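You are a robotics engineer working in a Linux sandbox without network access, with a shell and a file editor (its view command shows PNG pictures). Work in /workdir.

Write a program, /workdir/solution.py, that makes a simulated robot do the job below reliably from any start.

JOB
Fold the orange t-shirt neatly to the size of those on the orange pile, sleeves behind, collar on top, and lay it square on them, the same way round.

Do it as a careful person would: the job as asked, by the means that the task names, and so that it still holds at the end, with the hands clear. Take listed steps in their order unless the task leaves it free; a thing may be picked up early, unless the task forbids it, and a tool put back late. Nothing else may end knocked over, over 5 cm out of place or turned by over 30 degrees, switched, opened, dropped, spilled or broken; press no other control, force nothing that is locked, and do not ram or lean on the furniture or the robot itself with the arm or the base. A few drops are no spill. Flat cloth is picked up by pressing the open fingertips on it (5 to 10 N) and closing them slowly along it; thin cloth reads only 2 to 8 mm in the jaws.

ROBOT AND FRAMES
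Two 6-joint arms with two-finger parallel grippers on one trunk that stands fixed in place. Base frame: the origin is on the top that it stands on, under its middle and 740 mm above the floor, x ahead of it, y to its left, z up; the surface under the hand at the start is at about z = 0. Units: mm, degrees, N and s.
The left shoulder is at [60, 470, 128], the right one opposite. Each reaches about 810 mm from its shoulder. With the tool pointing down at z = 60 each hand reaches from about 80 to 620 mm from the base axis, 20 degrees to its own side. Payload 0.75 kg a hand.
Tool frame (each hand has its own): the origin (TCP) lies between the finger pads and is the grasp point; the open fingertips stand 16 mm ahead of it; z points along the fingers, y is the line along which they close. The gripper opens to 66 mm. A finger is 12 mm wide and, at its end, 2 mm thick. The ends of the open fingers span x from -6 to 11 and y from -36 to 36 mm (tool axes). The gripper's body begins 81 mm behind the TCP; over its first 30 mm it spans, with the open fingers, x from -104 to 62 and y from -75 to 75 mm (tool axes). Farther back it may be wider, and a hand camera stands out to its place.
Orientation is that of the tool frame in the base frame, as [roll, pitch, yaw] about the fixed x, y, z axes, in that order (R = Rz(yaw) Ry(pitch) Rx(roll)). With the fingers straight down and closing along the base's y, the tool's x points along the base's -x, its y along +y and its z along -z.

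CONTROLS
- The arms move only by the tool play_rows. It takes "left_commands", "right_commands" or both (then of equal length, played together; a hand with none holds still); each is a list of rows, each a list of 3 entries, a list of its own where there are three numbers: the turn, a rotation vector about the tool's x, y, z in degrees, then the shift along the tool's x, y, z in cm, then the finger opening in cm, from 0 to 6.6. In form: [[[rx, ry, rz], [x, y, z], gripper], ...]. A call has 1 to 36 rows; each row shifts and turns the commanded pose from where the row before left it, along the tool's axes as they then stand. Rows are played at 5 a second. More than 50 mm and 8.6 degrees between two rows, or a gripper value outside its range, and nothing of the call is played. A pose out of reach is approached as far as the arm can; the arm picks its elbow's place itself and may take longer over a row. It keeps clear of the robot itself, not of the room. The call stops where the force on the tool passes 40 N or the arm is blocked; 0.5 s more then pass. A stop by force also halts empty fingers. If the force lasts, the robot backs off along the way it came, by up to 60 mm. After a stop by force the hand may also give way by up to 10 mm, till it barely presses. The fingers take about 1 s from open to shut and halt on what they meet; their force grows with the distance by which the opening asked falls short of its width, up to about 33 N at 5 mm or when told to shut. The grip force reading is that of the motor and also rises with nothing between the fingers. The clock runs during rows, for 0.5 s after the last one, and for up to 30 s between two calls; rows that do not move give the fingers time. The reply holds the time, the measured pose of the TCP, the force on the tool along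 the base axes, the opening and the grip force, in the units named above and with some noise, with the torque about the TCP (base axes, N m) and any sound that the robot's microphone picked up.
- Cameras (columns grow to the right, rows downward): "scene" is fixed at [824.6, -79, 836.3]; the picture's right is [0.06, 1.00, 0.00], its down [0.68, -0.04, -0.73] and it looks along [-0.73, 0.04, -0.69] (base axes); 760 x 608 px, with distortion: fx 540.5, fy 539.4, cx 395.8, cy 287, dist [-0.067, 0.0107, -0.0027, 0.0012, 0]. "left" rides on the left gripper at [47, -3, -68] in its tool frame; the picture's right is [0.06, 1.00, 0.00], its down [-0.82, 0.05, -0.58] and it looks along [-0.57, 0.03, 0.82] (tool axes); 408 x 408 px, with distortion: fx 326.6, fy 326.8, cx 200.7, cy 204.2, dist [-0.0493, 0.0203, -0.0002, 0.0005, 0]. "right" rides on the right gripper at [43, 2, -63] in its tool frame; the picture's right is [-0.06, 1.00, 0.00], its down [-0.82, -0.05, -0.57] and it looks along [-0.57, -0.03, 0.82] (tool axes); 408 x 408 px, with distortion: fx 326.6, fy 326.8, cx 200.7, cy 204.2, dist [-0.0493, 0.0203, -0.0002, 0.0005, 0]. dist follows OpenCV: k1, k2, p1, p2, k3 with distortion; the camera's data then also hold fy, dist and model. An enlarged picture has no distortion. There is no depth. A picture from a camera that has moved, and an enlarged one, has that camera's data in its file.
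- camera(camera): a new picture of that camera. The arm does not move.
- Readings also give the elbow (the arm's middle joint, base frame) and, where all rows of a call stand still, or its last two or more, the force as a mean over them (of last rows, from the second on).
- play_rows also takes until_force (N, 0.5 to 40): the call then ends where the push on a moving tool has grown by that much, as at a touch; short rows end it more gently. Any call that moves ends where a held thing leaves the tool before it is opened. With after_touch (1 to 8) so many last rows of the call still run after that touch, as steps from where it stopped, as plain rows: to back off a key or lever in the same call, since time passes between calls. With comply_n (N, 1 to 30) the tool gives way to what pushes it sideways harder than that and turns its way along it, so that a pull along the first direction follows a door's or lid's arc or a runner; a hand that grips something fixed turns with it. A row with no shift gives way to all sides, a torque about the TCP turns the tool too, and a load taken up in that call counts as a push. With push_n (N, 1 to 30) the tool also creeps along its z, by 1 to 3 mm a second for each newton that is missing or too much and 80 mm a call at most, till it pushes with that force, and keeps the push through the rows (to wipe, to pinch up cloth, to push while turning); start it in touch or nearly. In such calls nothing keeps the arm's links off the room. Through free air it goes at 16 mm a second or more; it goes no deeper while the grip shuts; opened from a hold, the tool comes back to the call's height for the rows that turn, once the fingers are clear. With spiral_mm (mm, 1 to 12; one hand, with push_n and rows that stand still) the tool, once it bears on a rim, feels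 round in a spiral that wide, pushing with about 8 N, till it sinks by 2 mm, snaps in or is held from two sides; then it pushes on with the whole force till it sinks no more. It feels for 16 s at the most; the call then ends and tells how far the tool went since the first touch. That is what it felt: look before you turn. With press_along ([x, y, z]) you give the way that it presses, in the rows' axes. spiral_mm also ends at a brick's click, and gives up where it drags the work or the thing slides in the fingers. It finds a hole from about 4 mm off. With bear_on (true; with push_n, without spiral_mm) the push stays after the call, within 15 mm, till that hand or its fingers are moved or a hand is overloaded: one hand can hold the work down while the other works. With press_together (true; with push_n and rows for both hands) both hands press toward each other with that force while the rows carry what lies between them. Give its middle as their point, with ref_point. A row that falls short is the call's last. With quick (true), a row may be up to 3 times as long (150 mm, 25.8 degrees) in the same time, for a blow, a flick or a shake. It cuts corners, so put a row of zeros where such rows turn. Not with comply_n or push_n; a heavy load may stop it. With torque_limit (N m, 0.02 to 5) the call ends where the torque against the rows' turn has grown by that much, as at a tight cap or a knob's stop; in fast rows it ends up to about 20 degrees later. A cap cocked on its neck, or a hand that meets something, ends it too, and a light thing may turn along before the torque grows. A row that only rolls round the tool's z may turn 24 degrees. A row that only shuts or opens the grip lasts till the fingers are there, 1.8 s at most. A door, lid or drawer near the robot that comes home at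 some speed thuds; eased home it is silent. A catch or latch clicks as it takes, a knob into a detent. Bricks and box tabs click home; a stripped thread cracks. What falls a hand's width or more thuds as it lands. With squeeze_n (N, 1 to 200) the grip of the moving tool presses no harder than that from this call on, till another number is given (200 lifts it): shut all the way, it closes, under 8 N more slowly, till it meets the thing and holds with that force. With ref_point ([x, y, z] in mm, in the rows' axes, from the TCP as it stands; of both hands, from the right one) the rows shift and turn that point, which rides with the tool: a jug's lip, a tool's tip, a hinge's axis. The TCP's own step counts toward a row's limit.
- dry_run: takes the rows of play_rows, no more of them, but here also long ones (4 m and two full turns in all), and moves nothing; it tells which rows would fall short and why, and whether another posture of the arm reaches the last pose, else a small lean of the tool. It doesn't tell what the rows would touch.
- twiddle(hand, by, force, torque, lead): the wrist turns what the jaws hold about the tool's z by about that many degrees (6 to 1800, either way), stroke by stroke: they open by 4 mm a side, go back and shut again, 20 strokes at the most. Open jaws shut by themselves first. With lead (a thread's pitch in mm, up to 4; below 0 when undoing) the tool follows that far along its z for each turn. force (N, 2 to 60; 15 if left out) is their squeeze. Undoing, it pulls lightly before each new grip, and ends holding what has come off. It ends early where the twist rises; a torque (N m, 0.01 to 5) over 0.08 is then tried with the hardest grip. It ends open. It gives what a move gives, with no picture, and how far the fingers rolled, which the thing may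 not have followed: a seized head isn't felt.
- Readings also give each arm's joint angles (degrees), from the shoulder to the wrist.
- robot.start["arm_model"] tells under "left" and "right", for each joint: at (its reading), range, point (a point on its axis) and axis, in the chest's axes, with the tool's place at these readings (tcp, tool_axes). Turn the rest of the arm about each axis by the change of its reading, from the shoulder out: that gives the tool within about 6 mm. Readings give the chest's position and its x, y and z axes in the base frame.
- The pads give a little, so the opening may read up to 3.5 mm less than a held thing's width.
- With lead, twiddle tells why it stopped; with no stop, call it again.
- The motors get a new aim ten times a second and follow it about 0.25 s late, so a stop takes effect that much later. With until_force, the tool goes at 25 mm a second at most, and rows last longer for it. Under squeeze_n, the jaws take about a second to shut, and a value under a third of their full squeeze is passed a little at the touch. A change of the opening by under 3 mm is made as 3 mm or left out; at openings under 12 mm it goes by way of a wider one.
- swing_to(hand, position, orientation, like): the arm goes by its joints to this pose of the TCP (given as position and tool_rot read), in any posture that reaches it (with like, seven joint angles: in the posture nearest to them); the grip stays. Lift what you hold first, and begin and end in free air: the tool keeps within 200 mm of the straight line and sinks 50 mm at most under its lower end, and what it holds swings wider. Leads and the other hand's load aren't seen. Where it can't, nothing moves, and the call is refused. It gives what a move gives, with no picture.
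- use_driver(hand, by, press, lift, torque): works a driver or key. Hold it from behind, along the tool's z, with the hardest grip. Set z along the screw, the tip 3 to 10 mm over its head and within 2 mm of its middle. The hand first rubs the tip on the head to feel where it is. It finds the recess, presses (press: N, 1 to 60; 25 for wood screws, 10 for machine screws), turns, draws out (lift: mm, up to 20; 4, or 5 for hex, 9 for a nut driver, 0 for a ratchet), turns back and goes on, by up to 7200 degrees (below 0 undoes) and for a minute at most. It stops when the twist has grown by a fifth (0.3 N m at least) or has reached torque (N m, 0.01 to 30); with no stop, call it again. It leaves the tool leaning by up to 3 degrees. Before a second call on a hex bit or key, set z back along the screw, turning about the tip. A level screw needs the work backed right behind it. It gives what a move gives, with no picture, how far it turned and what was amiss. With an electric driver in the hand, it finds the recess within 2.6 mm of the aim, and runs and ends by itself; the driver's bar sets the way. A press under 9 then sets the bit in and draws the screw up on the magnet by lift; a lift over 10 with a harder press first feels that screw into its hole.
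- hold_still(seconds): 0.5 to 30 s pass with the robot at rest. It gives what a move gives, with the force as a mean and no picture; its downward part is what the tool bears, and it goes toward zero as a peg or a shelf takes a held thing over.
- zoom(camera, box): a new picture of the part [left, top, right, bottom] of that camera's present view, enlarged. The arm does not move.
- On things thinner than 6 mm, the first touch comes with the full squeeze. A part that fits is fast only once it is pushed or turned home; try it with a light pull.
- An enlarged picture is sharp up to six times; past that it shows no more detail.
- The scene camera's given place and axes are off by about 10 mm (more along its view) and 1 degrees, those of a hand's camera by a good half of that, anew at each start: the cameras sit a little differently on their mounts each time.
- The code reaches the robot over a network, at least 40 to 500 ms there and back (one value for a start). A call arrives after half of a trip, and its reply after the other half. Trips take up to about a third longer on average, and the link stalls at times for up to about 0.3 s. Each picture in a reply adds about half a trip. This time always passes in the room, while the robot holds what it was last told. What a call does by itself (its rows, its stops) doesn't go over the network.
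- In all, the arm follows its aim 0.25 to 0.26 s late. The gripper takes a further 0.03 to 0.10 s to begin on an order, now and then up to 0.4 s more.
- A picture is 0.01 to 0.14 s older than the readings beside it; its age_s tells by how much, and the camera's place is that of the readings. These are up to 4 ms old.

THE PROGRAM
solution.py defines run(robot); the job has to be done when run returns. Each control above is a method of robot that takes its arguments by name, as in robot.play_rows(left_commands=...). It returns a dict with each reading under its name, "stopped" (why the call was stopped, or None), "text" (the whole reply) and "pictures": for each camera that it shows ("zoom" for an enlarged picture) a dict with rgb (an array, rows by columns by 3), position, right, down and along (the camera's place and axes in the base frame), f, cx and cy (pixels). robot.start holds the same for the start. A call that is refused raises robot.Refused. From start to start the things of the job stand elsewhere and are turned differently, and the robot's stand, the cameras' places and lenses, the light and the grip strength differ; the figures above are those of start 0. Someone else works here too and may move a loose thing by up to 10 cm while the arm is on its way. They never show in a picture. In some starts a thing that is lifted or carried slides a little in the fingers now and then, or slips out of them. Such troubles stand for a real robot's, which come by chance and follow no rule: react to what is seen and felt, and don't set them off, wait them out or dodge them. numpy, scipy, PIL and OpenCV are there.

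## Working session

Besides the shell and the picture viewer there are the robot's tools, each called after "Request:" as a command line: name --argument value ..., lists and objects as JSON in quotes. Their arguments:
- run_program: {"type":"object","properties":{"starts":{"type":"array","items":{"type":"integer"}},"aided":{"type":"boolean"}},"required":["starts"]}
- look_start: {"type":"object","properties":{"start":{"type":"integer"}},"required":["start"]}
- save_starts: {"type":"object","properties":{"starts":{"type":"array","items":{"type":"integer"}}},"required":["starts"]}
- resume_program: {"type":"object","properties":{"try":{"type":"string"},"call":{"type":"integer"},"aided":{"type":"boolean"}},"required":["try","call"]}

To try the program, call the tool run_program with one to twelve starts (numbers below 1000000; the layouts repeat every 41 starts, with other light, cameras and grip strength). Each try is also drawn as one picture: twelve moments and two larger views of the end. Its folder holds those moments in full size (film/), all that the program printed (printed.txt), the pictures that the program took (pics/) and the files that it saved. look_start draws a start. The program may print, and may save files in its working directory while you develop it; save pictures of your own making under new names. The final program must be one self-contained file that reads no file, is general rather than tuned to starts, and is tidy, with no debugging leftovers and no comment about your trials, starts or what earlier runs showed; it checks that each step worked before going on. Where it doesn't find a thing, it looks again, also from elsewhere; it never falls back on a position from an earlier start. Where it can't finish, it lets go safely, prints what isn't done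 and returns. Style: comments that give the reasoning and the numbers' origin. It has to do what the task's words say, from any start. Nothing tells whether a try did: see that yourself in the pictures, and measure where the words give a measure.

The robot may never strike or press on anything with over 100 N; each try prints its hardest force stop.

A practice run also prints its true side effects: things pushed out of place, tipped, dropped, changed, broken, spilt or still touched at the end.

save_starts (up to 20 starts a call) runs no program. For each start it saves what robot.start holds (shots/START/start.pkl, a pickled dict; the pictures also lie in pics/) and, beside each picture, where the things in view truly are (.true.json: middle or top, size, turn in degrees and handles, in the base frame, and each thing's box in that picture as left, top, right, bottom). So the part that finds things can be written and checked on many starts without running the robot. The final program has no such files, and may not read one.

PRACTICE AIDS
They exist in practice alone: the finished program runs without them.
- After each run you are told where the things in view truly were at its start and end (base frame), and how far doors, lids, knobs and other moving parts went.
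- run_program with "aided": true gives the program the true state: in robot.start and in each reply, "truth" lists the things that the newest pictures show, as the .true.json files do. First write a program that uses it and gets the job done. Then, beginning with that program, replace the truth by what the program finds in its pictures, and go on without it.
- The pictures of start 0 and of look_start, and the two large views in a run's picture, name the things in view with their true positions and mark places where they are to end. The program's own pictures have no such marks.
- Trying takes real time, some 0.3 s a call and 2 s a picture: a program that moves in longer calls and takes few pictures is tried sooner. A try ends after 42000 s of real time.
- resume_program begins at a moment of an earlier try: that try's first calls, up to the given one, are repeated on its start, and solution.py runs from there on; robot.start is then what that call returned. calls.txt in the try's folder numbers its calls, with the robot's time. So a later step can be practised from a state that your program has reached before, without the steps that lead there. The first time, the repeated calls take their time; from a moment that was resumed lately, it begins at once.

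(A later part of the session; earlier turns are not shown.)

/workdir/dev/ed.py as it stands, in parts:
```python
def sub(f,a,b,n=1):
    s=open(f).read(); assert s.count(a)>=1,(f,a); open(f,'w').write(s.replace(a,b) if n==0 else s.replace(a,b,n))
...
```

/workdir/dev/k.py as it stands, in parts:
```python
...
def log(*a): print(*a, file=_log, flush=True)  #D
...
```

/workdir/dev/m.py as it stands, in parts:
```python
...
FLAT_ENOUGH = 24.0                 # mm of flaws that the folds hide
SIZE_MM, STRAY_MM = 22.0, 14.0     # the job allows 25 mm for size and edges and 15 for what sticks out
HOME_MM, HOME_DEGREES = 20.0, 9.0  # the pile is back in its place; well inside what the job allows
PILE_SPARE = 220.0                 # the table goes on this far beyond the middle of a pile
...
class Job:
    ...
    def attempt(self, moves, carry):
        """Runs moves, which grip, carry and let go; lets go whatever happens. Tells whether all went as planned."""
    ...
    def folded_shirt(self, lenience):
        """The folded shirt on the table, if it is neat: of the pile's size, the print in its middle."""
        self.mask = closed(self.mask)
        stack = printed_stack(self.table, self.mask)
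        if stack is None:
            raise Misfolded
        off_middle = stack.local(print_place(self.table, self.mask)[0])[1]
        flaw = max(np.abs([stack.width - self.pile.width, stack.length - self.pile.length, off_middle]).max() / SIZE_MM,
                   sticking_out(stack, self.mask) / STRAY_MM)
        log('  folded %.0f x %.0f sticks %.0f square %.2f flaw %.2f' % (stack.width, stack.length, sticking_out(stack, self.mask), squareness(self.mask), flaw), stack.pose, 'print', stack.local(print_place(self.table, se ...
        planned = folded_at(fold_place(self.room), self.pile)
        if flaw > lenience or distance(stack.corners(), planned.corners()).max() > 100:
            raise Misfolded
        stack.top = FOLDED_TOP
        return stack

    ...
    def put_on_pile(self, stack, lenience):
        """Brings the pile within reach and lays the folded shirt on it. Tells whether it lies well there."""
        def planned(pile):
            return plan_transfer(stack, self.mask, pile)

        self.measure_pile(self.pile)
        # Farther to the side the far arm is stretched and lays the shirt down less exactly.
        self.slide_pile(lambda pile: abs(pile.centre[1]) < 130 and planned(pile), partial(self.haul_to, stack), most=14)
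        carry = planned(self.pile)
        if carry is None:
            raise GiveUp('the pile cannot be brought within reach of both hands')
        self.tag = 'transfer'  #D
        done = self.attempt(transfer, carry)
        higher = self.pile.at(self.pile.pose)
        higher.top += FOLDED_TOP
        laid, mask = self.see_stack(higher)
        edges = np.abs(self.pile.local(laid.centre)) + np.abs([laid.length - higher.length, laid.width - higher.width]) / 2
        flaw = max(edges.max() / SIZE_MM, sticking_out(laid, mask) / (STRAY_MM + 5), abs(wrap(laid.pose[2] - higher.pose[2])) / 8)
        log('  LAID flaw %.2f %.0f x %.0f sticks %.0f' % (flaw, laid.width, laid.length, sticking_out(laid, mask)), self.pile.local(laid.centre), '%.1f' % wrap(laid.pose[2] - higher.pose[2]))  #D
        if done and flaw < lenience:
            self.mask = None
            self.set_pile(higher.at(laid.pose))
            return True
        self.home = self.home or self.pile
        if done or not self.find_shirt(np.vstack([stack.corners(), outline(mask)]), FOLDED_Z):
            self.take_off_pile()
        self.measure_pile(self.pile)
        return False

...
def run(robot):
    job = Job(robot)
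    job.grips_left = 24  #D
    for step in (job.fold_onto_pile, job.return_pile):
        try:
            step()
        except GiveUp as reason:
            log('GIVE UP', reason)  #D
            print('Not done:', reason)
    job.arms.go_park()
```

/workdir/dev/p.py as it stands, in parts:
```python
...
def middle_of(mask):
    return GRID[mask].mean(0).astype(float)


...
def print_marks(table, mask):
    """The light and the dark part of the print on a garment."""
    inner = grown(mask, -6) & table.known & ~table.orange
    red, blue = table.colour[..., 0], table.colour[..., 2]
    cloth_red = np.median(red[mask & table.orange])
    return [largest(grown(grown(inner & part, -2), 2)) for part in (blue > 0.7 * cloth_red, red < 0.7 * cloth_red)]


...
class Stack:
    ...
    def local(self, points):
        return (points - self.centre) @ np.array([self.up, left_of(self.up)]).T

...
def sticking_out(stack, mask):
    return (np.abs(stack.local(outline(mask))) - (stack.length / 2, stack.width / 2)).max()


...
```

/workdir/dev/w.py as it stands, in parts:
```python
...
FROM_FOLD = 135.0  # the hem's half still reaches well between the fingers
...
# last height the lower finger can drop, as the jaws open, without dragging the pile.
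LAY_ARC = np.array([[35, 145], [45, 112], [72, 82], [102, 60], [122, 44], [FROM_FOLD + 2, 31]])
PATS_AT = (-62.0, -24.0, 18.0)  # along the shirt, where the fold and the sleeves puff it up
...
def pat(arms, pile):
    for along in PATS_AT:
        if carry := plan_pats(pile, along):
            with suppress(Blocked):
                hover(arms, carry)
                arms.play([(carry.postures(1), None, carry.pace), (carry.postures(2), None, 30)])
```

```bash
cd /workdir/dev; cat p.py g.py u.py
```

```text
# ---------------------------------------------------------------------------
# The pile
# ---------------------------------------------------------------------------

SMALLEST_GARMENT = 12000.0  # mm^2 of table that even a tight heap covers


def pieces(mask, neck=0):
    """The mask's garments, largest first, holes filled and parted where thinner than twice neck."""
    mask = ndimage.binary_fill_holes(mask)
    cores, count = ndimage.label(grown(mask, -neck) if neck else mask)
    nearest = ndimage.distance_transform_edt(cores == 0, return_distances=False, return_indices=True)
    owner = cores[tuple(nearest)] * mask
    found = []
    for number in np.nonzero(np.bincount(owner.ravel())[1:] * CELL**2 > SMALLEST_GARMENT)[0] + 1:
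        found.append(largest(owner == number))
    return sorted(found, key=area, reverse=True)


def middle_of(mask):
    return GRID[mask].mean(0).astype(float)


def largest(mask):
    parts, _ = ndimage.label(mask)
    return parts == 1 + np.argmax(np.bincount(parts.ravel(), minlength=2)[1:])


def closed(mask):
    """The mask without the notch that the print cuts into it where it runs over a fold."""
    return ndimage.binary_fill_holes(grown(grown(mask, 40), -40))


def print_marks(table, mask):
    """The light and the dark part of the print on a garment."""
    inner = grown(mask, -6) & table.known & ~table.orange
    red, blue = table.colour[..., 0], table.colour[..., 2]
    cloth_red = np.median(red[mask & table.orange])
    return [largest(grown(grown(inner & part, -2), 2)) for part in (blue > 0.7 * cloth_red, red < 0.7 * cloth_red)]


def print_place(table, mask):
    """The print's middle and its direction, from the light part to the dark one, or None."""
    light, dark = print_marks(table, mask)
    if area(light) < 400 or area(dark) < 100:
        return None
    return (middle_of(light) + middle_of(dark)) / 2, unit(middle_of(dark) - middle_of(light))


class Stack:
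    """A folded shirt or a pile of them: a box with its collar toward up."""

    def __init__(self, centre, up, width, length, top):
        self.centre, self.up, self.width, self.length, self.top = centre, up, width, length, top

    @classmethod
    def around(cls, mask, up, top):
        """The box round a mask, squared to its long sides, which run roughly along up."""
        points = outline(mask)
        for _ in range(2):
            along, across = ((points - middle_of(mask)) @ np.array([up, left_of(up)]).T).T
            middle = np.abs(along) < 0.33 * np.ptp(along)
            slopes = [np.polyfit(along[middle & side], across[middle & side], 1)[0] for side in (across > 0, across < 0)]
            up = unit(up + np.mean(slopes) * left_of(up))
        axes = np.array([up, left_of(up)])
        local = points @ axes.T
        low, high = np.percentile(local, [1, 99], axis=0)
        sides = local[np.abs(local[:, 0] - (low + high)[0] / 2) < 0.38 * (high - low)[0], 1]
        low[1], high[1] = (np.median(sides[beyond]) for beyond in (sides < sides.mean(), sides > sides.mean()))
        return cls((low + high) / 2 @ axes, up, (high - low)[1], (high - low)[0], top)

    def point(self, local):
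        return self.centre + local @ np.array([self.up, left_of(self.up)])

    def local(self, points):
        return (points - self.centre) @ np.array([self.up, left_of(self.up)]).T

    def corners(self, margin=0.0):
        reach = np.array([self.up * (self.length / 2 + margin), left_of(self.up) * (self.width / 2 + margin)])
        return self.centre + np.array([[1, 1], [1, -1], [-1, -1], [-1, 1]]) @ reach

    def rim(self):
        """Points all round it, in its own axes."""
        steps = np.array([[a, b] for a in (-1, -0.4, 0.4, 1) for b in (-1, -0.4, 0.4, 1) if 1 in (abs(a), abs(b))])
        return steps * (self.length / 2, self.width / 2)

    def box(self, margin):
        return np.vstack([lifted(self.corners(margin), z) for z in (0.0, self.top)])

    @property
    def pose(self):
        return np.r_[self.centre, heading(self.up)]

    def at(self, pose):
        return Stack(pose[:2], toward(pose[2]), self.width, self.length, self.top)


def hull_of(points):
    return polygon_mask(cv2.convexHull(np.float32(points))[:, 0])


def box_round(mask, top=75.0):
    """The smallest box round a garment, as high as a heap; None if there is no mask."""
    if mask is None:
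        return None
    centre, (length, width), angle = cv2.minAreaRect(outline(mask).astype(np.float32))
    return Stack(np.array(centre), toward(angle), width, length, top)


def squareness(mask):
    return area(mask) / np.prod(cv2.minAreaRect(outline(mask).astype(np.float32))[1])


def printed_stack(table, mask):
    """The folded shirt that mask shows, or None. The print's dark part lies nearer to the collar."""
    found = print_place(table, mask)
    return Stack.around(mask, found[1], table.z) if found and squareness(mask) > 0.8 else None


def sticking_out(stack, mask):
    return (np.abs(stack.local(outline(mask))) - (stack.length / 2, stack.width / 2)).max()


def find_pile(table):
    """The pile and the other garments on a map."""
    garments = sorted(pieces(table.orange, neck=35), key=squareness, reverse=True)
    for number, mask in enumerate(garments):
        if pile := printed_stack(table, mask):
            return pile, garments[:number] + garments[number + 1:]
    return None, garments


# ---------------------------------------------------------------------------
# Spreading the shirt
# ---------------------------------------------------------------------------

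HANG_Z = 535.0   # the shirt's longest line, from a hem corner to the far sleeve, hangs free
LAY_Z = 12.0
# Where on the pattern the corners are pinched. For the last lay the jaws take only the hem's very
# edge, since a deeper bite leaves a ridge along it.
HEM_GRIP, HEM_OPENING = np.array([8.0, 140.0]), 36.0
CORNER_GRIP, CUFF_GRIP = np.array([17.0, 140.0]), np.array([322.0, 225.0])
PRINT = np.array([[268.0, 0.0], [325.0, 0.0]])  # the print's light and dark part
HEM_DROP, CUFF_DROP, ENDS_DROP = 420.0, 345.0, 290.0  # how far the shirt hangs below each pair of grips
CHANGE_OF_HANDS = 60.0  # what an extra lay costs, in the measure of the other costs


def nearest_alike(yaw, wanted):
    """The jaws are alike both ways round: yaw or its opposite, whichever is nearer to wanted."""
    return wanted + wrap(2 * (yaw - wanted)) / 2


def tip_near(mask, point, size=40.0):
    """Where to pinch the cloth's tip at point, and the heading in which the tip points."""
    cells = GRID[mask].astype(float)
    grip = cells[distance(cells, point) < size].mean(0)
    return grip, heading(grip - cells[distance(cells, point) < 2 * size].mean(0))


def corner_near(mask, point, outward):
    """The mask's point near this one that stands out most in the given direction."""
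    points = outline(mask)
    away = distance(points, point)
    points = points[away < away.min() + 45]
    return points[np.argmax(points @ outward)]


def farthest_pair(mask):
    points = outline(mask)[::3]
    spans = distance(points[:, None], points)
    return points[list(np.unravel_index(spans.argmax(), spans.shape))]


def plan_line(room, grip, yaw, surface=0.0):
    """One hand hangs the shirt up by grip and lays it down in a line, so that its lowest corner trails."""
    places, angles, directions = placings()
    line = placed(np.array([[x, y] for x in np.linspace(-260, 290, 10) for y in (-70, 0, 70)]), places, directions)
    tails, ends = places - 260 * directions, places + 260 * directions
    shared = 2 * room.crowding(line) + 0.02 * distance(tails, grip) + 0.5 * np.maximum(np.abs(ends[:, 1]) - 430, 0)
    traits = np.c_[places / 50, 3 * directions]
    options = []
    for hand in HANDS:
        turned = yaw + np.array([0.0, 30, -30, 60, -60, 90])
        strains = pinch_strain(hand, np.tile(grip, (6, 1)), turned) + np.abs(turned - yaw) / 100
        if np.isinf(strains.min()):
            continue
        # The run-up may come in at an angle, where the arm would not reach straight behind the line.
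        bends = np.array([0.0, -35, 35, -70, 70])
        run_ups = tails - 150 * directions_of(angles + bends[:, None])
        reaches = distance(run_ups, SHOULDER[hand][:2])
        run_up_costs = (0.05 * np.abs(bends)[:, None] + 0.3 * np.maximum(reaches - 620, 0) + 1000 * (reaches > 670)
                        + 0.2 * np.maximum(70 - map_value(room.to_things, run_ups), 0)
                        + 0.6 * np.maximum(150 - distance(run_ups, 0), 0))
        starts = run_ups[run_up_costs.argmin(0), np.arange(len(angles))]
        costs = (shared + run_up_costs.min(0) + 0.3 * stretch(hand, ends)
                 + 0.3 * stretch(other(hand), tails + 70 * directions))

        def build(n):
            # Up high the arm reaches farthest with the hand in line with it.
            first, top, last = (heading(point - SHOULDER[hand][:2]) for point in (grip, starts[n], ends[n]))
            first, last = nearest_alike(turned[strains.argmin()], first), nearest_alike(angles[n], last)
            carry = Carry({hand: smooth([
                [*grip, surface, first], [*grip, surface + 110, first], [*(grip + starts[n]) / 2, 400, top],
                [*starts[n], HANG_Z, top], [*tails[n], HANG_Z - 40, top],
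                [*(tails[n] + 130 * directions[n]), HANG_Z - 120, top],
                [*(ends[n] - 30 * directions[n]), 45, last], [*ends[n], LAY_Z, last]], 120)}, skews=(0,))
            carry.footprint = line[n]
            return carry
        options.append(first_possible(costs, build, traits))
    return easiest(options)


class Lays:
    """Ways in which both hands lift the shirt by two grips, stretch it and lay it down, trailing."""

    def __init__(self, grips, span, drop, sides=(1, -1), opening=44.0):
        """The cloth hangs down by drop. The hands lead toward the given sides of the line
        from the first grip to the second (1: its left)."""
        self.grips, self.span, self.drop, self.sides, self.opening = grips, span, drop, sides, opening

    def best(self, costs, ends, angles, run=None):
        """The best of the lays that end at ends, leading along angles, after a run of that length."""
        directions = directions_of(angles)
        starts = ends - (run or self.drop + 50) * directions
        costs = costs + 0.5 * np.maximum(110 - distance(starts, 0), 0)
        options = []
        for first_hand in HANDS:
            # Lines are headings from the right hand to the left one; past 115 degrees off y the arms would cross.
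            line_now = 90 + wrap(heading(SIDE[first_hand] * (self.grips[0] - self.grips[1])) - 90)
            within = all(min(pinch_strain(hand, np.tile(grip, (3, 1)), line_now + np.array([0, 25, -25]))) < np.inf
                         for hand, grip in zip((first_hand, other(first_hand)), self.grips))
            for side in self.sides if within and abs(line_now - 90) < 115 else ():
                lines = 90 + wrap(angles + 90 * side * SIDE[first_hand] - 90)
                halves = self.span / 2 * directions_of(lines)
                stretches = np.array([stretch(hand, at + SIDE[hand] * halves, easy)
                                      for hand in HANDS for at, easy in ((starts, 620), (ends, 570))])
                effort = 0.03 * np.abs(lines - line_now) + 0.05 * np.abs(lines - 90) + 0.3 * stretches.sum(0)
                carry = first_possible(np.where((np.abs(lines - 90) < 110) & (stretches < 130).all(0), costs + effort, np.inf),
                                       lambda n: self._carry(line_now, lines[n], starts[n], ends[n]),
                                       np.c_[ends / 50, 3 * directions])
                if carry:
                    carry.side = side
                    carry.released = [carry.ways[hand][-1, :2] for hand in (first_hand, other(first_hand))]
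                    options.append(carry)
        return easiest(options)

    def _carry(self, line_now, line, start, end):
        middle, apart_now, high = np.mean(self.grips, 0), distance(*self.grips), self.drop + 10
        direction = unit(end - start)
        # A shallow touch-down makes the cloth trail instead of piling up.
        poses = smooth([[*middle, 0, line_now, apart_now], [*middle, 90, line_now, apart_now],
                        [*(middle + start) / 2, 0.75 * high, (line_now + line) / 2, self.span],
                        [*start, high, line, self.span], [*(start + 0.28 * (end - start)), high - 70, line, self.span],
                        [*(end - 30 * direction), 40, line, self.span], [*end, LAY_Z, line, self.span]], 80)
        offsets = lifted(poses[:, 4:] / 2 * directions_of(poses[:, 3]), 0.0)
        carry = Carry({hand: np.c_[poses[:, :3] + SIDE[hand] * offsets, poses[:, 3]] for hand in HANDS}, self.opening)
        carry.direction = direction
        carry.footprint = placed(np.array([[x, y * max(200, self.span / 2)] for x in (20, 20 - self.drop)
                                           for y in (-1, 1)]), end, direction)
        return carry

    def anywhere(self, room, by_cuffs=False):
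        """Wherever there is room; by the cuffs, so that the hem can best be taken next."""
        places, angles, directions = placings()
        shape = np.array([[x, y] for x in np.linspace(-0.5, 0.5, 7) * self.drop for y in np.linspace(-245, 245, 7)])
        costs = 2 * room.crowding(placed(shape, places, directions))
        ends = places + (self.drop / 2 - 20) * directions
        if by_cuffs:
            near = costs < costs.min() + 70
            costs[~near] = np.inf
            costs[near] += np.minimum(hem_access(ends[near] - (CUFF_GRIP - HEM_GRIP)[0] * directions[near], angles[near]),
                                      CHANGE_OF_HANDS)
        return self.best(costs, ends, angles)

    def onto(self, lie):
        """The lay by the hem's corners that leaves the shirt lying so."""
        held = np.array([[HEM_GRIP[0] + self.opening / 2, 0.0]])
        return self.best(np.zeros(1), lie.unfolded(held), np.array([lie.angle + 180]))

    def crosswise(self, room):
        """A short lay that leaves the hem about along x, so that the hands can change corners."""
        ends, angles, directions = placings(20.0, 10.0)
        shape = np.array([[x, y] for x in (20, -80, -180, -280) for y in np.linspace(-160, 160, 5)])
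        across = (np.abs(directions[:, 0]) < 0.3) & (np.abs(ends[:, 1]) < 250)
        ends, angles, directions = ends[across], angles[across], directions[across]
        costs = 2 * room.crowding(placed(shape, ends, directions)) + hem_access(ends, angles + 180)
        return self.best(costs, ends, angles, run=260.0)


def hem_access(middles, angles):
    """How awkward it is to take the hem of shirts that lie back up, collar toward angles, with the
    left hand at the left corner, as the last lay needs it; inf where that cannot be done."""
    costs = np.where(np.abs(wrap(angles)) < 106, 0.05 * np.abs(wrap(angles)), np.inf)
    for hand in HANDS:
        good = np.isfinite(costs)
        corners = middles[good] + SIDE[hand] * (HEM_GRIP[1] + 8) * directions_of(angles[good] + 90)
        costs[good] += 20 * np.min([pinch_strain(hand, corners, angles[good] + 90 + skew) + abs(skew) / 100
                                    for skew in (0, 25, -25)], 0)
    return costs


def facing(lie, marks, back_up):
    """1 if the part of the shirt before the fold has its front up, else -1.
    marks: where the print's two parts are seen, if they are. back_up: it was laid so."""
    beyond = lie.beyond(lie.unfolded(PRINT))
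    for mark, spot, past in zip(marks, lie.on_table(PRINT), beyond):
        if mark is not None and distance(mark, spot) < 70 and abs(past) > 20:
            return -np.sign(past)
    if back_up:
        return -1
    return np.sign(beyond[np.argmax(np.abs(beyond))]) * (1 if all(mark is None for mark in marks) else -1)


def corner_grip(lie, mask, corner, grip):
    """Where to pinch a corner of the pattern: grip, moved as far as the mask shows the corner to be off."""
    at, inside, pinched = lie.on_table(np.array([corner, corner + 20 * unit(PATTERN_MIDDLE - corner), grip]))
    return corner_near(mask, at, unit(at - inside)) + pinched - at


def flaws(lie, mask):
    """By how many mm the shirt's outline departs from the flat pattern's. A tucked sleeve does
    not count, and a pleat at the hem counts little, since both end up inside."""
    edge = [[x, y] for x in np.linspace(40, 230, 6) for y in (-HEM[1], HEM[1])] + [[22, y] for y in (-120, -60, 0, 60, 120)]
    edge += [mirrored(point, side) for point in (NECK_SIDE, NECK, (NECK_SIDE + SHOULDER_SEAM) / 2) for side in (1, -1)]
    return max(map_value(signed_distance(mask), lie.unfolded(np.array(edge))).max(),
               lie.outline_distance(outline(mask)).max() - 15)


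# ---------------------------------------------------------------------------
# Sliding the pile
# ---------------------------------------------------------------------------
# The pile may lie where the shirt has to be spread, or where only one arm reaches. So it is slid
# aside, or within reach of both, and back to its place in the end. Pushed by two open fingertips
# it moves like a car: straight on or in a bend, but hardly sideways.

PUSH_Z = 1.5         # any higher, and the fingertips would slip in between the shirts
PUSH_RUN = 32.0      # they come down this far behind the pile
PUSH_LEANS = (16.0, 24.0, 32.0)  # the least lean keeps the tips down best; more keeps the hand off the top shirt
SPIN_RADIUS = 105.0  # how far from its middle the pile bears on the table, on average
HOPELESS = 36.0      # in pushes, the cost of a pose that leads nowhere
# A lattice of poses: x, y and heading.
LATTICE_FROM, LATTICE_STEP, LATTICE_SHAPE = np.array([-120.0, -700.0, 0.0]), np.array([20.0, 20.0, 10.0]), (42, 71, 36)
LATTICE = LATTICE_FROM + LATTICE_STEP * np.moveaxis(np.indices(LATTICE_SHAPE), 0, -1)


def lattice_cells(poses):
    cells = np.rint((poses - LATTICE_FROM) / LATTICE_STEP).astype(np.int32)
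    return np.ravel_multi_index(tuple(np.moveaxis(cells, -1, 0)), LATTICE_SHAPE, mode=('clip', 'clip', 'wrap'))


def lattice_value(values, poses):
    cells = np.moveaxis((poses - LATTICE_FROM) / LATTICE_STEP, -1, 0)
    return ndimage.map_coordinates(values.reshape(LATTICE_SHAPE), cells, order=1, mode='grid-wrap')


def composed(poses, local):
    """Poses (..., n, 3) given in the axes of other poses (..., 3), in the table's axes."""
    return np.concatenate([placed(local[..., :2], poses[..., :2], directions_of(poses[..., 2])),
                           poses[..., None, 2:] + local[..., 2:]], -1)


@cache
def push_reach(hand):
    """Whether the hand can push, at each pose of the lattice."""
    axes = [tool_axes(LATTICE[0, 0, :, 2] + 90 * (1 - flip), flip * lean) for flip in (1, -1) for lean in PUSH_LEANS[::2]]
    return np.any([reaches(hand, lifted(LATTICE[..., :2], PUSH_Z), each, 36) for each in axes], 0).ravel()


class Pushes:
    """A set of pushes on the pile's four sides, in its own axes."""

    def __init__(self, pile, lengths, swings, slants, count):
        """swings: how far it turns. slants: its course off the side's normal; at more than
        about 10 degrees the fingertips would slip along the cloth."""
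        face, length, swing, slant = (part.reshape(-1, 1) for part in np.meshgrid([0, 90, 180, 270], lengths, swings, slants))
        depth, breadth = np.where(face % 180 == 0, [[[pile.length]], [[pile.width]]], [[[pile.width]], [[pile.length]]]) / 2
        # To turn the pile, the force has to pass its middle on the outside of the bend.
        aside = -SPIN_RADIUS**2 * np.radians(swing) / length - depth * np.tan(np.radians(slant))
        most = breadth - FULLY_OPEN / 2 - 18
        parts = np.r_[0, np.linspace(0, 1, count)]
        chords = length * parts * np.sinc(swing * parts / 360)
        ways = np.dstack([chords[..., None] * directions_of(face + slant + swing * parts / 2), swing * parts])
        contacts = np.dstack(np.broadcast_arrays(-depth - PUSH_RUN * (np.arange(count + 1) == 0), np.clip(aside, -most, most), 0))
        fingers = composed(ways + face[..., None] * (0, 0, 1), contacts[:, :, None])[:, :, 0]
        good = (np.abs(aside) < most + 15)[:, 0]
        self.ways, self.fingers = ways[good, 2:], fingers[good]
        self.costs = (1 + length / 600 + (slant / 10)**2 + 0.3 * (aside / 70)**2)[good, 0]
        # A long push misses by about a step of the lattice.
        self.doubts = np.minimum(length / 300 + np.abs(swing) / 120, 1)[good, 0]


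class Haul:
    """How many pushes it takes from every pose of the pile to a goal, misses included."""

    def __init__(self, room, pile, shirt, goal_costs):
        """shirt: a box to keep clear of, or None. goal_costs rates poses; inf where they are no goal."""
        self.shirt, self.goal_costs, self.visited = shirt, goal_costs, []
        to_shirt = signed_distance(polygon_mask(shirt.corners())) if shirt else np.full(TO_ROBOT.shape, 999.0)
        # On a short table the pile may stand out over the far edge a little.
        to_far = room.far_edge - GRID[..., 0]
        clearance = np.minimum.reduce([TO_ROBOT, room.to_ends + 15, to_shirt - 8, to_far + np.clip(590 - room.far_edge, 0, 75)])
        gaps = np.ravel([map_value(clearance, placed(pile.rim(), part[..., :2], directions_of(part[..., 2]))).min(-1)
                         for part in LATTICE])
        on_table = (room.far_edge - LATTICE[..., 0] > 55).ravel()
        self.risks = np.where((gaps > -16) & on_table, (np.maximum(25 - gaps, 0) / 22)**2, np.inf)
        free = map_value(np.minimum.reduce([TO_ROBOT - 25, room.to_ends + 15, to_far - 15, to_shirt - 25]), LATTICE[..., :2]) > 0
        self.pushable = [free.ravel() & push_reach(hand) for hand in HANDS]

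        pushes = Pushes(pile, [20, 40, 70, 110, 160, 220], [0, 10, -10, 20, -20, 40, -40, 60, -60], [0], 5)
        states = np.nonzero(np.isfinite(self.risks))[0]
        poses = LATTICE.reshape(-1, 3)
        moves = []
        for chunk in np.array_split(states, 1 + len(states) // 200):
            costs, ends = self._outcomes(poses[chunk], pushes)
            moves.append((chunk, np.float32(costs), np.int32(lattice_cells(ends))))
        goals = goal_costs(poses[states])
        self.further, values = np.full((2, len(self.risks)), HOPELESS, np.float32)
        for _ in range(24):
            values[states] = np.minimum(goals, self.further[states])
            self.blurred = ndimage.gaussian_filter(values.reshape(LATTICE_SHAPE), (0.8, 0.8, 0.5), mode='wrap').ravel()
            at_risk = self.blurred - values
            for chunk, costs, ends in moves:
                self.further[chunk] = (costs + values[ends] + pushes.doubts * at_risk[ends]).min(1, initial=HOPELESS)

    def _outcomes(self, poses, pushes):
        """For each of the poses and each push: its cost, and the pose after it."""
        ways = composed(poses[:, None], pushes.ways)
        fingers = lattice_cells(composed(poses[:, None], pushes.fingers))
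        possible = np.any([pushable[fingers].all(-1) for pushable in self.pushable], 0)
        return np.where(possible, pushes.costs + self.risks[lattice_cells(ways)].max(-1), np.inf), ways[:, :, -1]

    def remaining(self, poses):
        return lattice_value(self.blurred, poses)

    def next_push(self, pile):
        """The Carry of the best push from here, with the pose that it should lead to; or None."""
        pushes = Pushes(pile, np.arange(16.0, 235, 12), np.arange(-60.0, 61, 4), [0, 5, -5], 11)
        (costs,), (ends,) = self._outcomes(pile.pose[None], pushes)
        # The lattice may promise more than the arms can do; they must not go to and fro for that.
        self.visited.append(pile.pose)
        again = sum((distance(ends[:, :2], pose[:2]) < 35) & (np.abs(wrap(ends[:, 2] - pose[2])) < 10) for pose in self.visited)
        values = np.minimum(self.goal_costs(ends), lattice_value(self.further, ends) + 1.5 * again)
        totals = costs + values + pushes.doubts * np.maximum(self.remaining(ends) - values, 0)

        def build(n):
            poses = composed(pile.pose, pushes.fingers[n])
            # The fingers are to touch the pile, the rest of the hand is not.
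            boxes = [(pile, 2, slice(len(HAND_BALLS) - 2))] + [(self.shirt,)] * bool(self.shirt)
            for lean in PUSH_LEANS:
                way = np.c_[lifted(poses[:, :2], 0.0), poses[:, 2], np.full(len(poses), lean)]
                if carry := easiest(Carry({hand: way}, FULLY_OPEN, 20.0, (0,), level=True, give=9.0, hover_z=125.0, boxes=boxes)
                                    for hand in HANDS):
                    carry.leads_to = ends[n]
                    log('  push to', ends[n], 'total %.1f' % totals[n], 'lean', lean)  #D
                    return carry
            return None

        traits = pushes.fingers[:, (0, -1)].reshape(-1, 6) / 25
        return first_possible(np.where(totals < HOPELESS - 6, 8 * totals, np.inf), build, traits, tries=60)


def push(arms, carry):
    (hand, path), = carry.paths.items()
    hover(arms, carry)
    felt = feel_table(arms, carry.postures(1))
    count = np.clip(distance(*carry.ways[hand][[2, -1], :2]) // 45, 1, 5)
    stretches = [[1, 2], *np.array_split(np.arange(3, len(path)), int(count))]
    glide(arms, [[carry.postures(number) for number in stretch] for stretch in stretches],
          {hand: felt[hand] + PUSH_Z}, carry.pace, most=(32, 9))
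    let_go(arms, [hand], FULLY_OPEN, {hand: np.r_[-24 * toward(carry.ways[hand][-1, 3]), 12]})
```

```bash
cd /workdir/dev; ls ../runs | grep -E "^0(31|34)" | tr '\n' ' '; cat layouts.py | head -70; cat ed.py; cat t21.py
```

```text
031_start0 031_start1 031_start11 031_start12 031_start17 031_start2 031_start20 031_start27 031_start35 031_start5 031_start8 031_start9 034_start10 034_start13 034_start15 034_start16 034_start18 034_start19 034_start21 034_start25 034_start3 034_start4 034_start6 034_start7 PILES={0:(106,-209,-59),1:(314,391,84),2:(310,346,61),3:(304,364,63),4:(396,338,90),5:(225,249,93),6:(161,-274,-107),7:(172,-184,-78),8:(309,410,102),9:(421,399,97),11:(316,475,63),12:(191,-237,-120),13:(408,428,95),14:(243,215,87),16:(375,286,85),17:(305,309,116),18:(330,406,88),19:(148,-205,-62),20:(329,546,77),21:(373,440,87),22:(264,105,78),23:(247,206,63),25:(146,-199,-92),27:(215,-248,-78),29:(415,465,92),30:(246,280,118),32:(322,357,68),33:(180,-186,-78),34:(179,-252,-110),35:(207,-169,-59),36:(422,390,94),37:(332,338,87),38:(177,-272,-119),39:(222,-189,-73)}
EDGES={0:634,1:597,2:585,3:602,4:582,5:560,6:640,7:622,8:492,9:578,11:590,12:640,13:574,14:466,16:590,17:590,18:594,19:674,20:562,21:590,22:430,23:450,25:690,27:650,29:590,30:438,32:610,33:675,34:660,35:632,36:604,37:590,38:626,39:616}
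def room_of(s):
    x,y,a=PILES[s]; FREE_Y[:]=[-620,620]
    return Room(Stack(np.array([x,y],float),toward(a+90.),186.,226.,42.),EDGES[s])
PILES.update({10:(347,398,114),15:(364,445,90),24:(33,215,119),26:(230,-66,-63),28:(291,338,118),31:(319,436,119)})
EDGES.update({10:540,15:584,24:292,26:632,28:596,31:542,14:478,16:540,20:542,23:538,29:594,5:540,22:440})
PILES=dict(sorted(PILES.items()))
def sub(f,a,b,n=1):
    s=open(f).read(); assert s.count(a)>=1,(f,a); open(f,'w').write(s.replace(a,b) if n==0 else s.replace(a,b,n))
def span(f,a,b,new):
    s=open(f).read(); i=s.index(a); j=s.index(b,i) if b else len(s); open(f,'w').write(s[:i]+new+s[j:])
import os
os.environ['MODS']='k.py v.py c.py y.py p.py s.py a.py g.py f.py u.py w.py m.py'
exec(open('/workdir/dev/looks.py').read().split("if __name__")[0])
for a in sys.argv[1:]:
    d,ns=a.split(':')
    for n in ns.split(','):
        D,p,T=load_look(f'/workdir/runs/{d}/look{int(n):02d}.pkl')
        T=TableMap(T.views,z=D['z'],pile=p)
        m=closed(pieces(T.orange&~polygon_mask(p.corners(14)))[0]); st=printed_stack(T,m)
        if not st: print(a,n,None); continue
        dark=st.local(middle_of(print_marks(T,m)[1]))
        print(d,n,'%.0f x %.0f sticks %.0f sq %.2f'%(st.width,st.length,sticking_out(st,m),squareness(m)),'dark from collar end %.0f side %.0f'%(st.length/2-dark[0],dark[1]))
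```

```bash
cd /workdir/dev; python - <<'E'
from ed import *
sub('w.py','[122, 44], [FROM_FOLD + 2, 31]]','[118, 44], [FROM_FOLD - 5, 31]]')
sub('m.py',"SIZE_MM, STRAY_MM = 22.0, 14.0     # the job allows 25 mm for size and edges and 15 for what sticks out\n",
"SIZE_MM, STRAY_MM = 20.0, 14.0     # the job allows 25 mm for size and edges and 15 for what sticks out\nROUNDED = 6.0                      # seen from above, the pile's rounded edges make it this much too small\n")
sub('m.py',"""        flaw = max(np.abs([stack.width - self.pile.width, stack.length - self.pile.length, off_middle]).max() / SIZE_MM,
                   sticking_out(stack, self.mask) / STRAY_MM)
""","""        misfit = np.array([stack.width - self.pile.width, stack.length - self.pile.length]) - ROUNDED
        flaw = max(np.abs([*misfit, off_middle]).max() / SIZE_MM, sticking_out(stack, self.mask) / STRAY_MM)
        log('  dark from collar end %.0f' % (stack.length / 2 - stack.local(middle_of(print_marks(self.table, self.mask)[1]))[0]))  #D
""")
sub('m.py',"""        done = self.attempt(transfer, carry)
        higher =""","""        done = self.attempt(transfer, carry)
        if done:
            pat(self.arms, self.pile)
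        higher =""")
sub('m.py',"flaw = max(edges.max() / SIZE_MM,","flaw = max(edges.max() / (SIZE_MM + 3),")
sub('m.py',"job.grips_left = 24  #D","job.grips_left = 36  #D")
E
./build.sh k.py v.py c.py y.py p.py s.py a.py g.py f.py u.py w.py m.py r.py; cat t7.py; (time OMP_NUM_THREADS=1 timeout 550 python t7.py) 2>&1 | tail -20
```

```text
2296 ../solution.py
exec(open('/workdir/dev/fake.py').read())
f0='/workdir/runs/031_start2/look08.pkl'
D=pickle.load(open(f0,'rb'))
job=restore(R(D['commanded']),f0,2); job.pile.top=42.
fs=iter(['031_start2/look09','031_start2/look10','031_start2/look11'])
def look(expected,z=CLOTH_Z):
    D=pickle.load(open('/workdir/runs/%s.pkl'%next(fs),'rb'))
    def mk(d):
        v = View.__new__(View); v.__dict__.update(d); return v
    job.table=TableMap([mk(d) for d in D['views']],z,pile=job.pile); job.mask=pieces(job.table.orange&~polygon_mask(job.pile.corners(14)))[0]
job.look=look; job.see_stack=lambda e,s=None:(e,polygon_mask(e.corners()))
lie=tracked(flat_lie(job.mask),job.mask,(1,-1)); print(lie.unfolded(np.zeros(2)),lie.angle,flaws(lie,job.mask))
job.fold(lie); print(job.put_on_pile(job.folded_shirt(1.),1.)); print(job.return_pile())
[106.4  -0.5] 1.8254206033807574 1.9685991491802355
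True
None

real	0m11.266s
user	0m10.687s
sys	0m0.382s
```

```bash
cd /workdir/dev; ./build.sh k.py v.py c.py y.py p.py s.py a.py g.py f.py u.py w.py m.py; mkdir -p old/v038; cp ?.py old/v038/
```

```text
2274 ../solution.py
```

Request:
run_program --starts '[14,23,26,28,29,31,32,33,34,36,38,39]' --aided true

```text
start 14: the program ran to its end; ended at 1887 s after 750 calls; force stops 1, the hardest at 129 N; side effects: none; picture: runs/038_start14/film.png
truly, at the start (base frame, mm): orange t-shirt middle [252.0, -60.0, 28.0], its own corners (two of the hem, then the upper outer ends) [[312.0, -86.0, 2.0], [296.0, 4.0, 2.0], [270.0, 35.0, 1.0], [284.0, -147.0, 1.0]], the middle of its top edge [157.0, -25.0, 2.0], 20% lying open; folded orange t-shirt middle [243.0, 215.0, 31.0], turned 87.0 degrees; folded orange t-shirt middle [245.0, 226.0, 10.0], turned 84.0 degrees
truly, at the end (base frame, mm): orange t-shirt middle [215.0, -154.0, 15.0], its own corners (two of the hem, then the upper outer ends) [[82.0, -96.0, 12.0], [-16.0, -267.0, 11.0], [231.0, -56.0, 5.0], [333.0, -138.0, 1.0]], the middle of its top edge [330.0, -54.0, 3.0], 40% lying open; folded orange t-shirt middle [250.0, 226.0, 31.0], turned 75.0 degrees; folded orange t-shirt middle [254.0, 236.0, 10.0], turned 83.0 degrees
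Not done: too many tries

start 23: the program ran to its end; ended at 990 s after 417 calls; force stops 0; side effects: none; picture: runs/038_start23/film.png
truly, at the start (base frame, mm): orange t-shirt middle [357.0, -285.0, 28.0], its own corners (two of the hem, then the upper outer ends) [[413.0, -319.0, 2.0], [407.0, -227.0, 2.0], [385.0, -193.0, 1.0], [379.0, -376.0, 1.0]], the middle of its top edge [265.0, -241.0, 2.0], 20% lying open; folded orange t-shirt middle [247.0, 206.0, 31.0], turned 63.0 degrees; folded orange t-shirt middle [254.0, 208.0, 10.0], turned 60.0 degrees
truly, at the end (base frame, mm): orange t-shirt middle [256.0, 201.0, 56.0], its own corners (two of the hem, then the upper outer ends) [[180.0, 232.0, 51.0], [226.0, 293.0, 46.0], [256.0, 275.0, 62.0], [212.0, 140.0, 60.0]], the middle of its top edge [175.0, 246.0, 45.0], 26% lying open; folded orange t-shirt middle [252.0, 208.0, 31.0], turned 60.0 degrees; folded orange t-shirt middle [250.0, 205.0, 10.0], turned 60.0 degrees

start 26: the program ran to its end; ended at 1900 s after 759 calls; force stops 0; side effects: none; picture: runs/038_start26/film.png
truly, at the start (base frame, mm): orange t-shirt middle [75.0, 187.0, 28.0], its own corners (two of the hem, then the upper outer ends) [[10.0, 196.0, 2.0], [50.0, 114.0, 2.0], [83.0, 91.0, 1.0], [20.0, 263.0, 1.0]], the middle of its top edge [176.0, 179.0, 2.0], 20% lying open
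truly, at the end (base frame, mm): orange t-shirt middle [215.0, -67.0, 55.0], its own corners (two of the hem, then the upper outer ends) [[277.0, 0.0, 52.0], [305.0, -91.0, 56.0], [268.0, -114.0, 57.0], [218.0, 2.0, 60.0]], the middle of its top edge [308.0, -10.0, 43.0], 28% lying open; folded orange t-shirt middle [223.0, -64.0, 31.0], turned -62.0 degrees

start 28: the program ran to its end; ended at 791 s after 396 calls; force stops 0; side effects: none; picture: runs/038_start28/film.png
truly, at the start (base frame, mm): orange t-shirt middle [407.0, -54.0, 28.0], its own corners (two of the hem, then the upper outer ends) [[472.0, -45.0, 2.0], [410.0, 24.0, 2.0], [371.0, 36.0, 1.0], [480.0, -111.0, 1.0]], the middle of its top edge [307.0, -75.0, 2.0], 20% lying open
truly, at the end (base frame, mm): orange t-shirt middle [302.0, 350.0, 56.0], its own corners (two of the hem, then the upper outer ends) [[251.0, 268.0, 48.0], [214.0, 389.0, 51.0], [284.0, 337.0, 47.0], [287.0, 304.0, 50.0]], the middle of its top edge [207.0, 299.0, 43.0], 28% lying open; folded orange t-shirt middle [288.0, 345.0, 31.0], turned 117.0 degrees

start 29: the program ran to its end; ended at 764 s after 360 calls; force stops 0; side effects: none; picture: runs/038_start29/film.png
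truly, at the start (base frame, mm): orange t-shirt middle [311.0, -15.0, 28.0], its own corners (two of the hem, then the upper outer ends) [[372.0, -41.0, 2.0], [354.0, 49.0, 2.0], [327.0, 80.0, 1.0], [345.0, -102.0, 1.0]], the middle of its top edge [215.0, 17.0, 2.0], 20% lying open; folded orange t-shirt middle [415.0, 465.0, 31.0], turned 92.0 degrees; folded orange t-shirt middle [415.0, 473.0, 10.0], turned 89.0 degrees
truly, at the end (base frame, mm): orange t-shirt middle [436.0, 471.0, 57.0], its own corners (two of the hem, then the upper outer ends) [[351.0, 437.0, 51.0], [383.0, 492.0, 49.0], [404.0, 499.0, 55.0], [401.0, 420.0, 65.0]], the middle of its top edge [358.0, 483.0, 43.0], 27% lying open; folded orange t-shirt middle [421.0, 469.0, 31.0], turned 87.0 degrees; folded orange t-shirt middle [421.0, 469.0, 10.0], turned 88.0 degrees

start 31: the program ran to its end; ended at 1475 s after 617 calls; force stops 0; side effects: none; picture: runs/038_start31/film.png
truly, at the start (base frame, mm): orange t-shirt middle [324.0, -24.0, 28.0], its own corners (two of the hem, then the upper outer ends) [[377.0, -63.0, 2.0], [381.0, 29.0, 2.0], [361.0, 65.0, 1.0], [337.0, -117.0, 1.0]], the middle of its top edge [237.0, 29.0, 2.0], 20% lying open
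truly, at the end (base frame, mm): orange t-shirt middle [345.0, 458.0, 57.0], its own corners (two of the hem, then the upper outer ends) [[327.0, 424.0, 56.0], [278.0, 500.0, 62.0], [309.0, 554.0, 47.0], [349.0, 393.0, 59.0]], the middle of its top edge [246.0, 402.0, 43.0], 27% lying open; folded orange t-shirt middle [330.0, 446.0, 31.0], turned 122.0 degrees; folded orange t-shirt middle [331.0, 448.0, 10.0], turned 120.0 degrees

start 32: the program ran to its end; ended at 1800 s after 746 calls; force stops 0; side effects: none; picture: runs/038_start32/film.png
truly, at the start (base frame, mm): orange t-shirt middle [423.0, -18.0, 28.0], its own corners (two of the hem, then the upper outer ends) [[488.0, -30.0, 2.0], [451.0, 54.0, 2.0], [418.0, 79.0, 1.0], [475.0, -96.0, 1.0]], the middle of its top edge [322.0, -7.0, 2.0], 20% lying open; folded orange t-shirt middle [322.0, 357.0, 31.0], turned 68.0 degrees; folded orange t-shirt middle [327.0, 359.0, 10.0], turned 65.0 degrees
truly, at the end (base frame, mm): orange t-shirt middle [351.0, 1.0, 8.0], its own corners (two of the hem, then the upper outer ends) [[134.0, -66.0, 19.0], [139.0, 31.0, 24.0], [472.0, 48.0, 16.0], [462.0, -36.0, 13.0]], the middle of its top edge [542.0, 16.0, 2.0], 51% lying open; folded orange t-shirt middle [317.0, 348.0, 31.0], turned 72.0 degrees; folded orange t-shirt middle [320.0, 350.0, 10.0], turned 70.0 degrees
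Not done: too many tries

start 33: the program ran to its end; ended at 1892 s after 844 calls; force stops 0; side effects: none; picture: runs/038_start33/film.png
truly, at the start (base frame, mm): orange t-shirt middle [105.0, 179.0, 28.0], its own corners (two of the hem, then the upper outer ends) [[42.0, 196.0, 2.0], [71.0, 109.0, 2.0], [102.0, 82.0, 1.0], [60.0, 261.0, 1.0]], the middle of its top edge [205.0, 160.0, 2.0], 21% lying open; folded orange t-shirt middle [180.0, -186.0, 31.0], turned -78.0 degrees; folded orange t-shirt middle [182.0, -188.0, 10.0], turned -81.0 degrees
truly, at the end (base frame, mm): orange t-shirt middle [163.0, -206.0, 54.0], its own corners (two of the hem, then the upper outer ends) [[219.0, -151.0, 51.0], [245.0, -225.0, 55.0], [239.0, -219.0, 55.0], [151.0, -115.0, 53.0]], the middle of its top edge [258.0, -188.0, 43.0], 29% lying open; folded orange t-shirt middle [175.0, -213.0, 31.0], turned -74.0 degrees; folded orange t-shirt middle [180.0, -195.0, 10.0], turned -77.0 degrees

start 34: the program ran to its end; ended at 1021 s after 476 calls; force stops 0; side effects: none; picture: runs/038_start34/film.png
truly, at the start (base frame, mm): orange t-shirt middle [65.0, 241.0, 28.0], its own corners (two of the hem, then the upper outer ends) [[0.0, 250.0, 2.0], [40.0, 167.0, 2.0], [74.0, 145.0, 1.0], [10.0, 317.0, 1.0]], the middle of its top edge [166.0, 234.0, 2.0], 20% lying open; folded orange t-shirt middle [179.0, -252.0, 31.0], turned -110.0 degrees; folded orange t-shirt middle [174.0, -257.0, 10.0], turned -112.0 degrees
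truly, at the end (base frame, mm): orange t-shirt middle [159.0, -251.0, 56.0], its own corners (two of the hem, then the upper outer ends) [[258.0, -256.0, 45.0], [199.0, -326.0, 53.0], [182.0, -256.0, 47.0], [215.0, -182.0, 44.0]], the middle of its top edge [247.0, -299.0, 43.0], 26% lying open; folded orange t-shirt middle [171.0, -258.0, 31.0], turned -114.0 degrees; folded orange t-shirt middle [177.0, -254.0, 10.0], turned -114.0 degrees

start 36: the program ran to its end; ended at 1229 s after 553 calls; force stops 0; side effects: none; picture: runs/038_start36/film.png
truly, at the start (base frame, mm): orange t-shirt middle [367.0, -60.0, 28.0], its own corners (two of the hem, then the upper outer ends) [[423.0, -95.0, 2.0], [420.0, -3.0, 2.0], [399.0, 32.0, 1.0], [386.0, -151.0, 1.0]], the middle of its top edge [278.0, -12.0, 2.0], 21% lying open; folded orange t-shirt middle [422.0, 390.0, 31.0], turned 94.0 degrees; folded orange t-shirt middle [421.0, 397.0, 10.0], turned 91.0 degrees
truly, at the end (base frame, mm): orange t-shirt middle [442.0, 397.0, 58.0], its own corners (two of the hem, then the upper outer ends) [[369.0, 345.0, 43.0], [367.0, 463.0, 43.0], [402.0, 434.0, 63.0], [428.0, 329.0, 54.0]], the middle of its top edge [341.0, 405.0, 43.0], 26% lying open; folded orange t-shirt middle [431.0, 396.0, 31.0], turned 94.0 degrees; folded orange t-shirt middle [429.0, 392.0, 10.0], turned 94.0 degrees

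start 38: the program ran to its end; ended at 1423 s after 703 calls; force stops 0; side effects: none; picture: runs/038_start38/film.png
truly, at the start (base frame, mm): orange t-shirt middle [102.0, 139.0, 28.0], its own corners (two of the hem, then the upper outer ends) [[40.0, 159.0, 2.0], [65.0, 71.0, 2.0], [94.0, 42.0, 1.0], [62.0, 223.0, 1.0]], the middle of its top edge [201.0, 114.0, 2.0], 20% lying open; folded orange t-shirt middle [177.0, -272.0, 31.0], turned -119.0 degrees; folded orange t-shirt middle [170.0, -274.0, 10.0], turned -121.0 degrees
truly, at the end (base frame, mm): orange t-shirt middle [160.0, -274.0, 57.0], its own corners (two of the hem, then the upper outer ends) [[273.0, -227.0, 36.0], [199.0, -350.0, 54.0], [168.0, -359.0, 62.0], [214.0, -243.0, 60.0]], the middle of its top edge [250.0, -319.0, 43.0], 27% lying open; folded orange t-shirt middle [168.0, -277.0, 31.0], turned -121.0 degrees; folded orange t-shirt middle [170.0, -272.0, 10.0], turned -123.0 degrees

start 39: the program ran to its end; ended at 1307 s after 607 calls; force stops 0; side effects: none; picture: runs/038_start39/film.png
truly, at the start (base frame, mm): orange t-shirt middle [136.0, 228.0, 28.0], its own corners (two of the hem, then the upper outer ends) [[79.0, 259.0, 2.0], [87.0, 168.0, 2.0], [111.0, 135.0, 1.0], [111.0, 318.0, 1.0]], the middle of its top edge [229.0, 187.0, 2.0], 20% lying open; folded orange t-shirt middle [222.0, -189.0, 31.0], turned -73.0 degrees; folded orange t-shirt middle [225.0, -193.0, 10.0], turned -76.0 degrees
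truly, at the end (base frame, mm): orange t-shirt middle [190.0, -181.0, 56.0], its own corners (two of the hem, then the upper outer ends) [[189.0, -144.0, 48.0], [285.0, -212.0, 44.0], [221.0, -177.0, 49.0], [169.0, -89.0, 33.0]], the middle of its top edge [301.0, -146.0, 43.0], 29% lying open; folded orange t-shirt middle [212.0, -176.0, 31.0], turned -74.0 degrees; folded orange t-shirt middle [218.0, -176.0, 10.0], turned -74.0 degrees
```

```bash
cd /workdir/dev; cat brief.py; python brief.py 038 14 32 | cut -c1-220 | head -220
```

```text
import sys,glob,re
run=sys.argv[1]
for d in ([f'/workdir/runs/{run}_start{s}' for s in sys.argv[2:]] or sorted(glob.glob(f'/workdir/runs/{run}_*'))):
    out=[]
    for l in open(d+'/log.txt'):
        w=l.split()
        if l.startswith('LOOK'): out.append('['+w[1]+']')
        elif l.startswith('CARRY'): out.append(w[1]+'('+''.join(h[0] for h in ('left','right') if h in l)+')')
        elif l.startswith('PUSH'): out.append('push'+(w[1][2] if w[1]!='None' else '-NONE'))
        elif l.startswith('  area'): out.append(f'a{w[1]} m{w[3][1:]} f{w[5]}')
        elif l.startswith('  flat?'): out.append('flaws'+w[2])
        elif l.startswith(('BLOCKED','MISF','GIVE','  folded','  LAID','  HOME','  NOTE')): out.append('<'+' '.join(l.split())[:50]+'>')
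    print(d.split('_')[-1]+':',' '.join(out)); print()
start14: [1] [2] push-NONE a30 m.56 f1 hang(r) [3] push-NONE a37 m.55 f-1 hang(r) [4] push-NONE a57 m.70 f1 ends(lr) [5] push-NONE a87 m.94 f-1 ends(lr) [6] push-NONE a90 m.94 f-1 hang(r) [7] push-NONE a39 m.58 f-1 hang(

start32: [1] [2] pushl [3] a29 m.55 f1 hang(r) [4] a50 m.68 f1 hang(r) [5] a45 m.62 f-1 ends(lr) [6] a68 m.78 f1 ends(lr) [7] a68 m.78 f1 ends(lr) [8] a70 m.81 f-1 ends(lr) [9] hang(r) [10] a48 m.62 f-1 hang(r) [11] a46 
```

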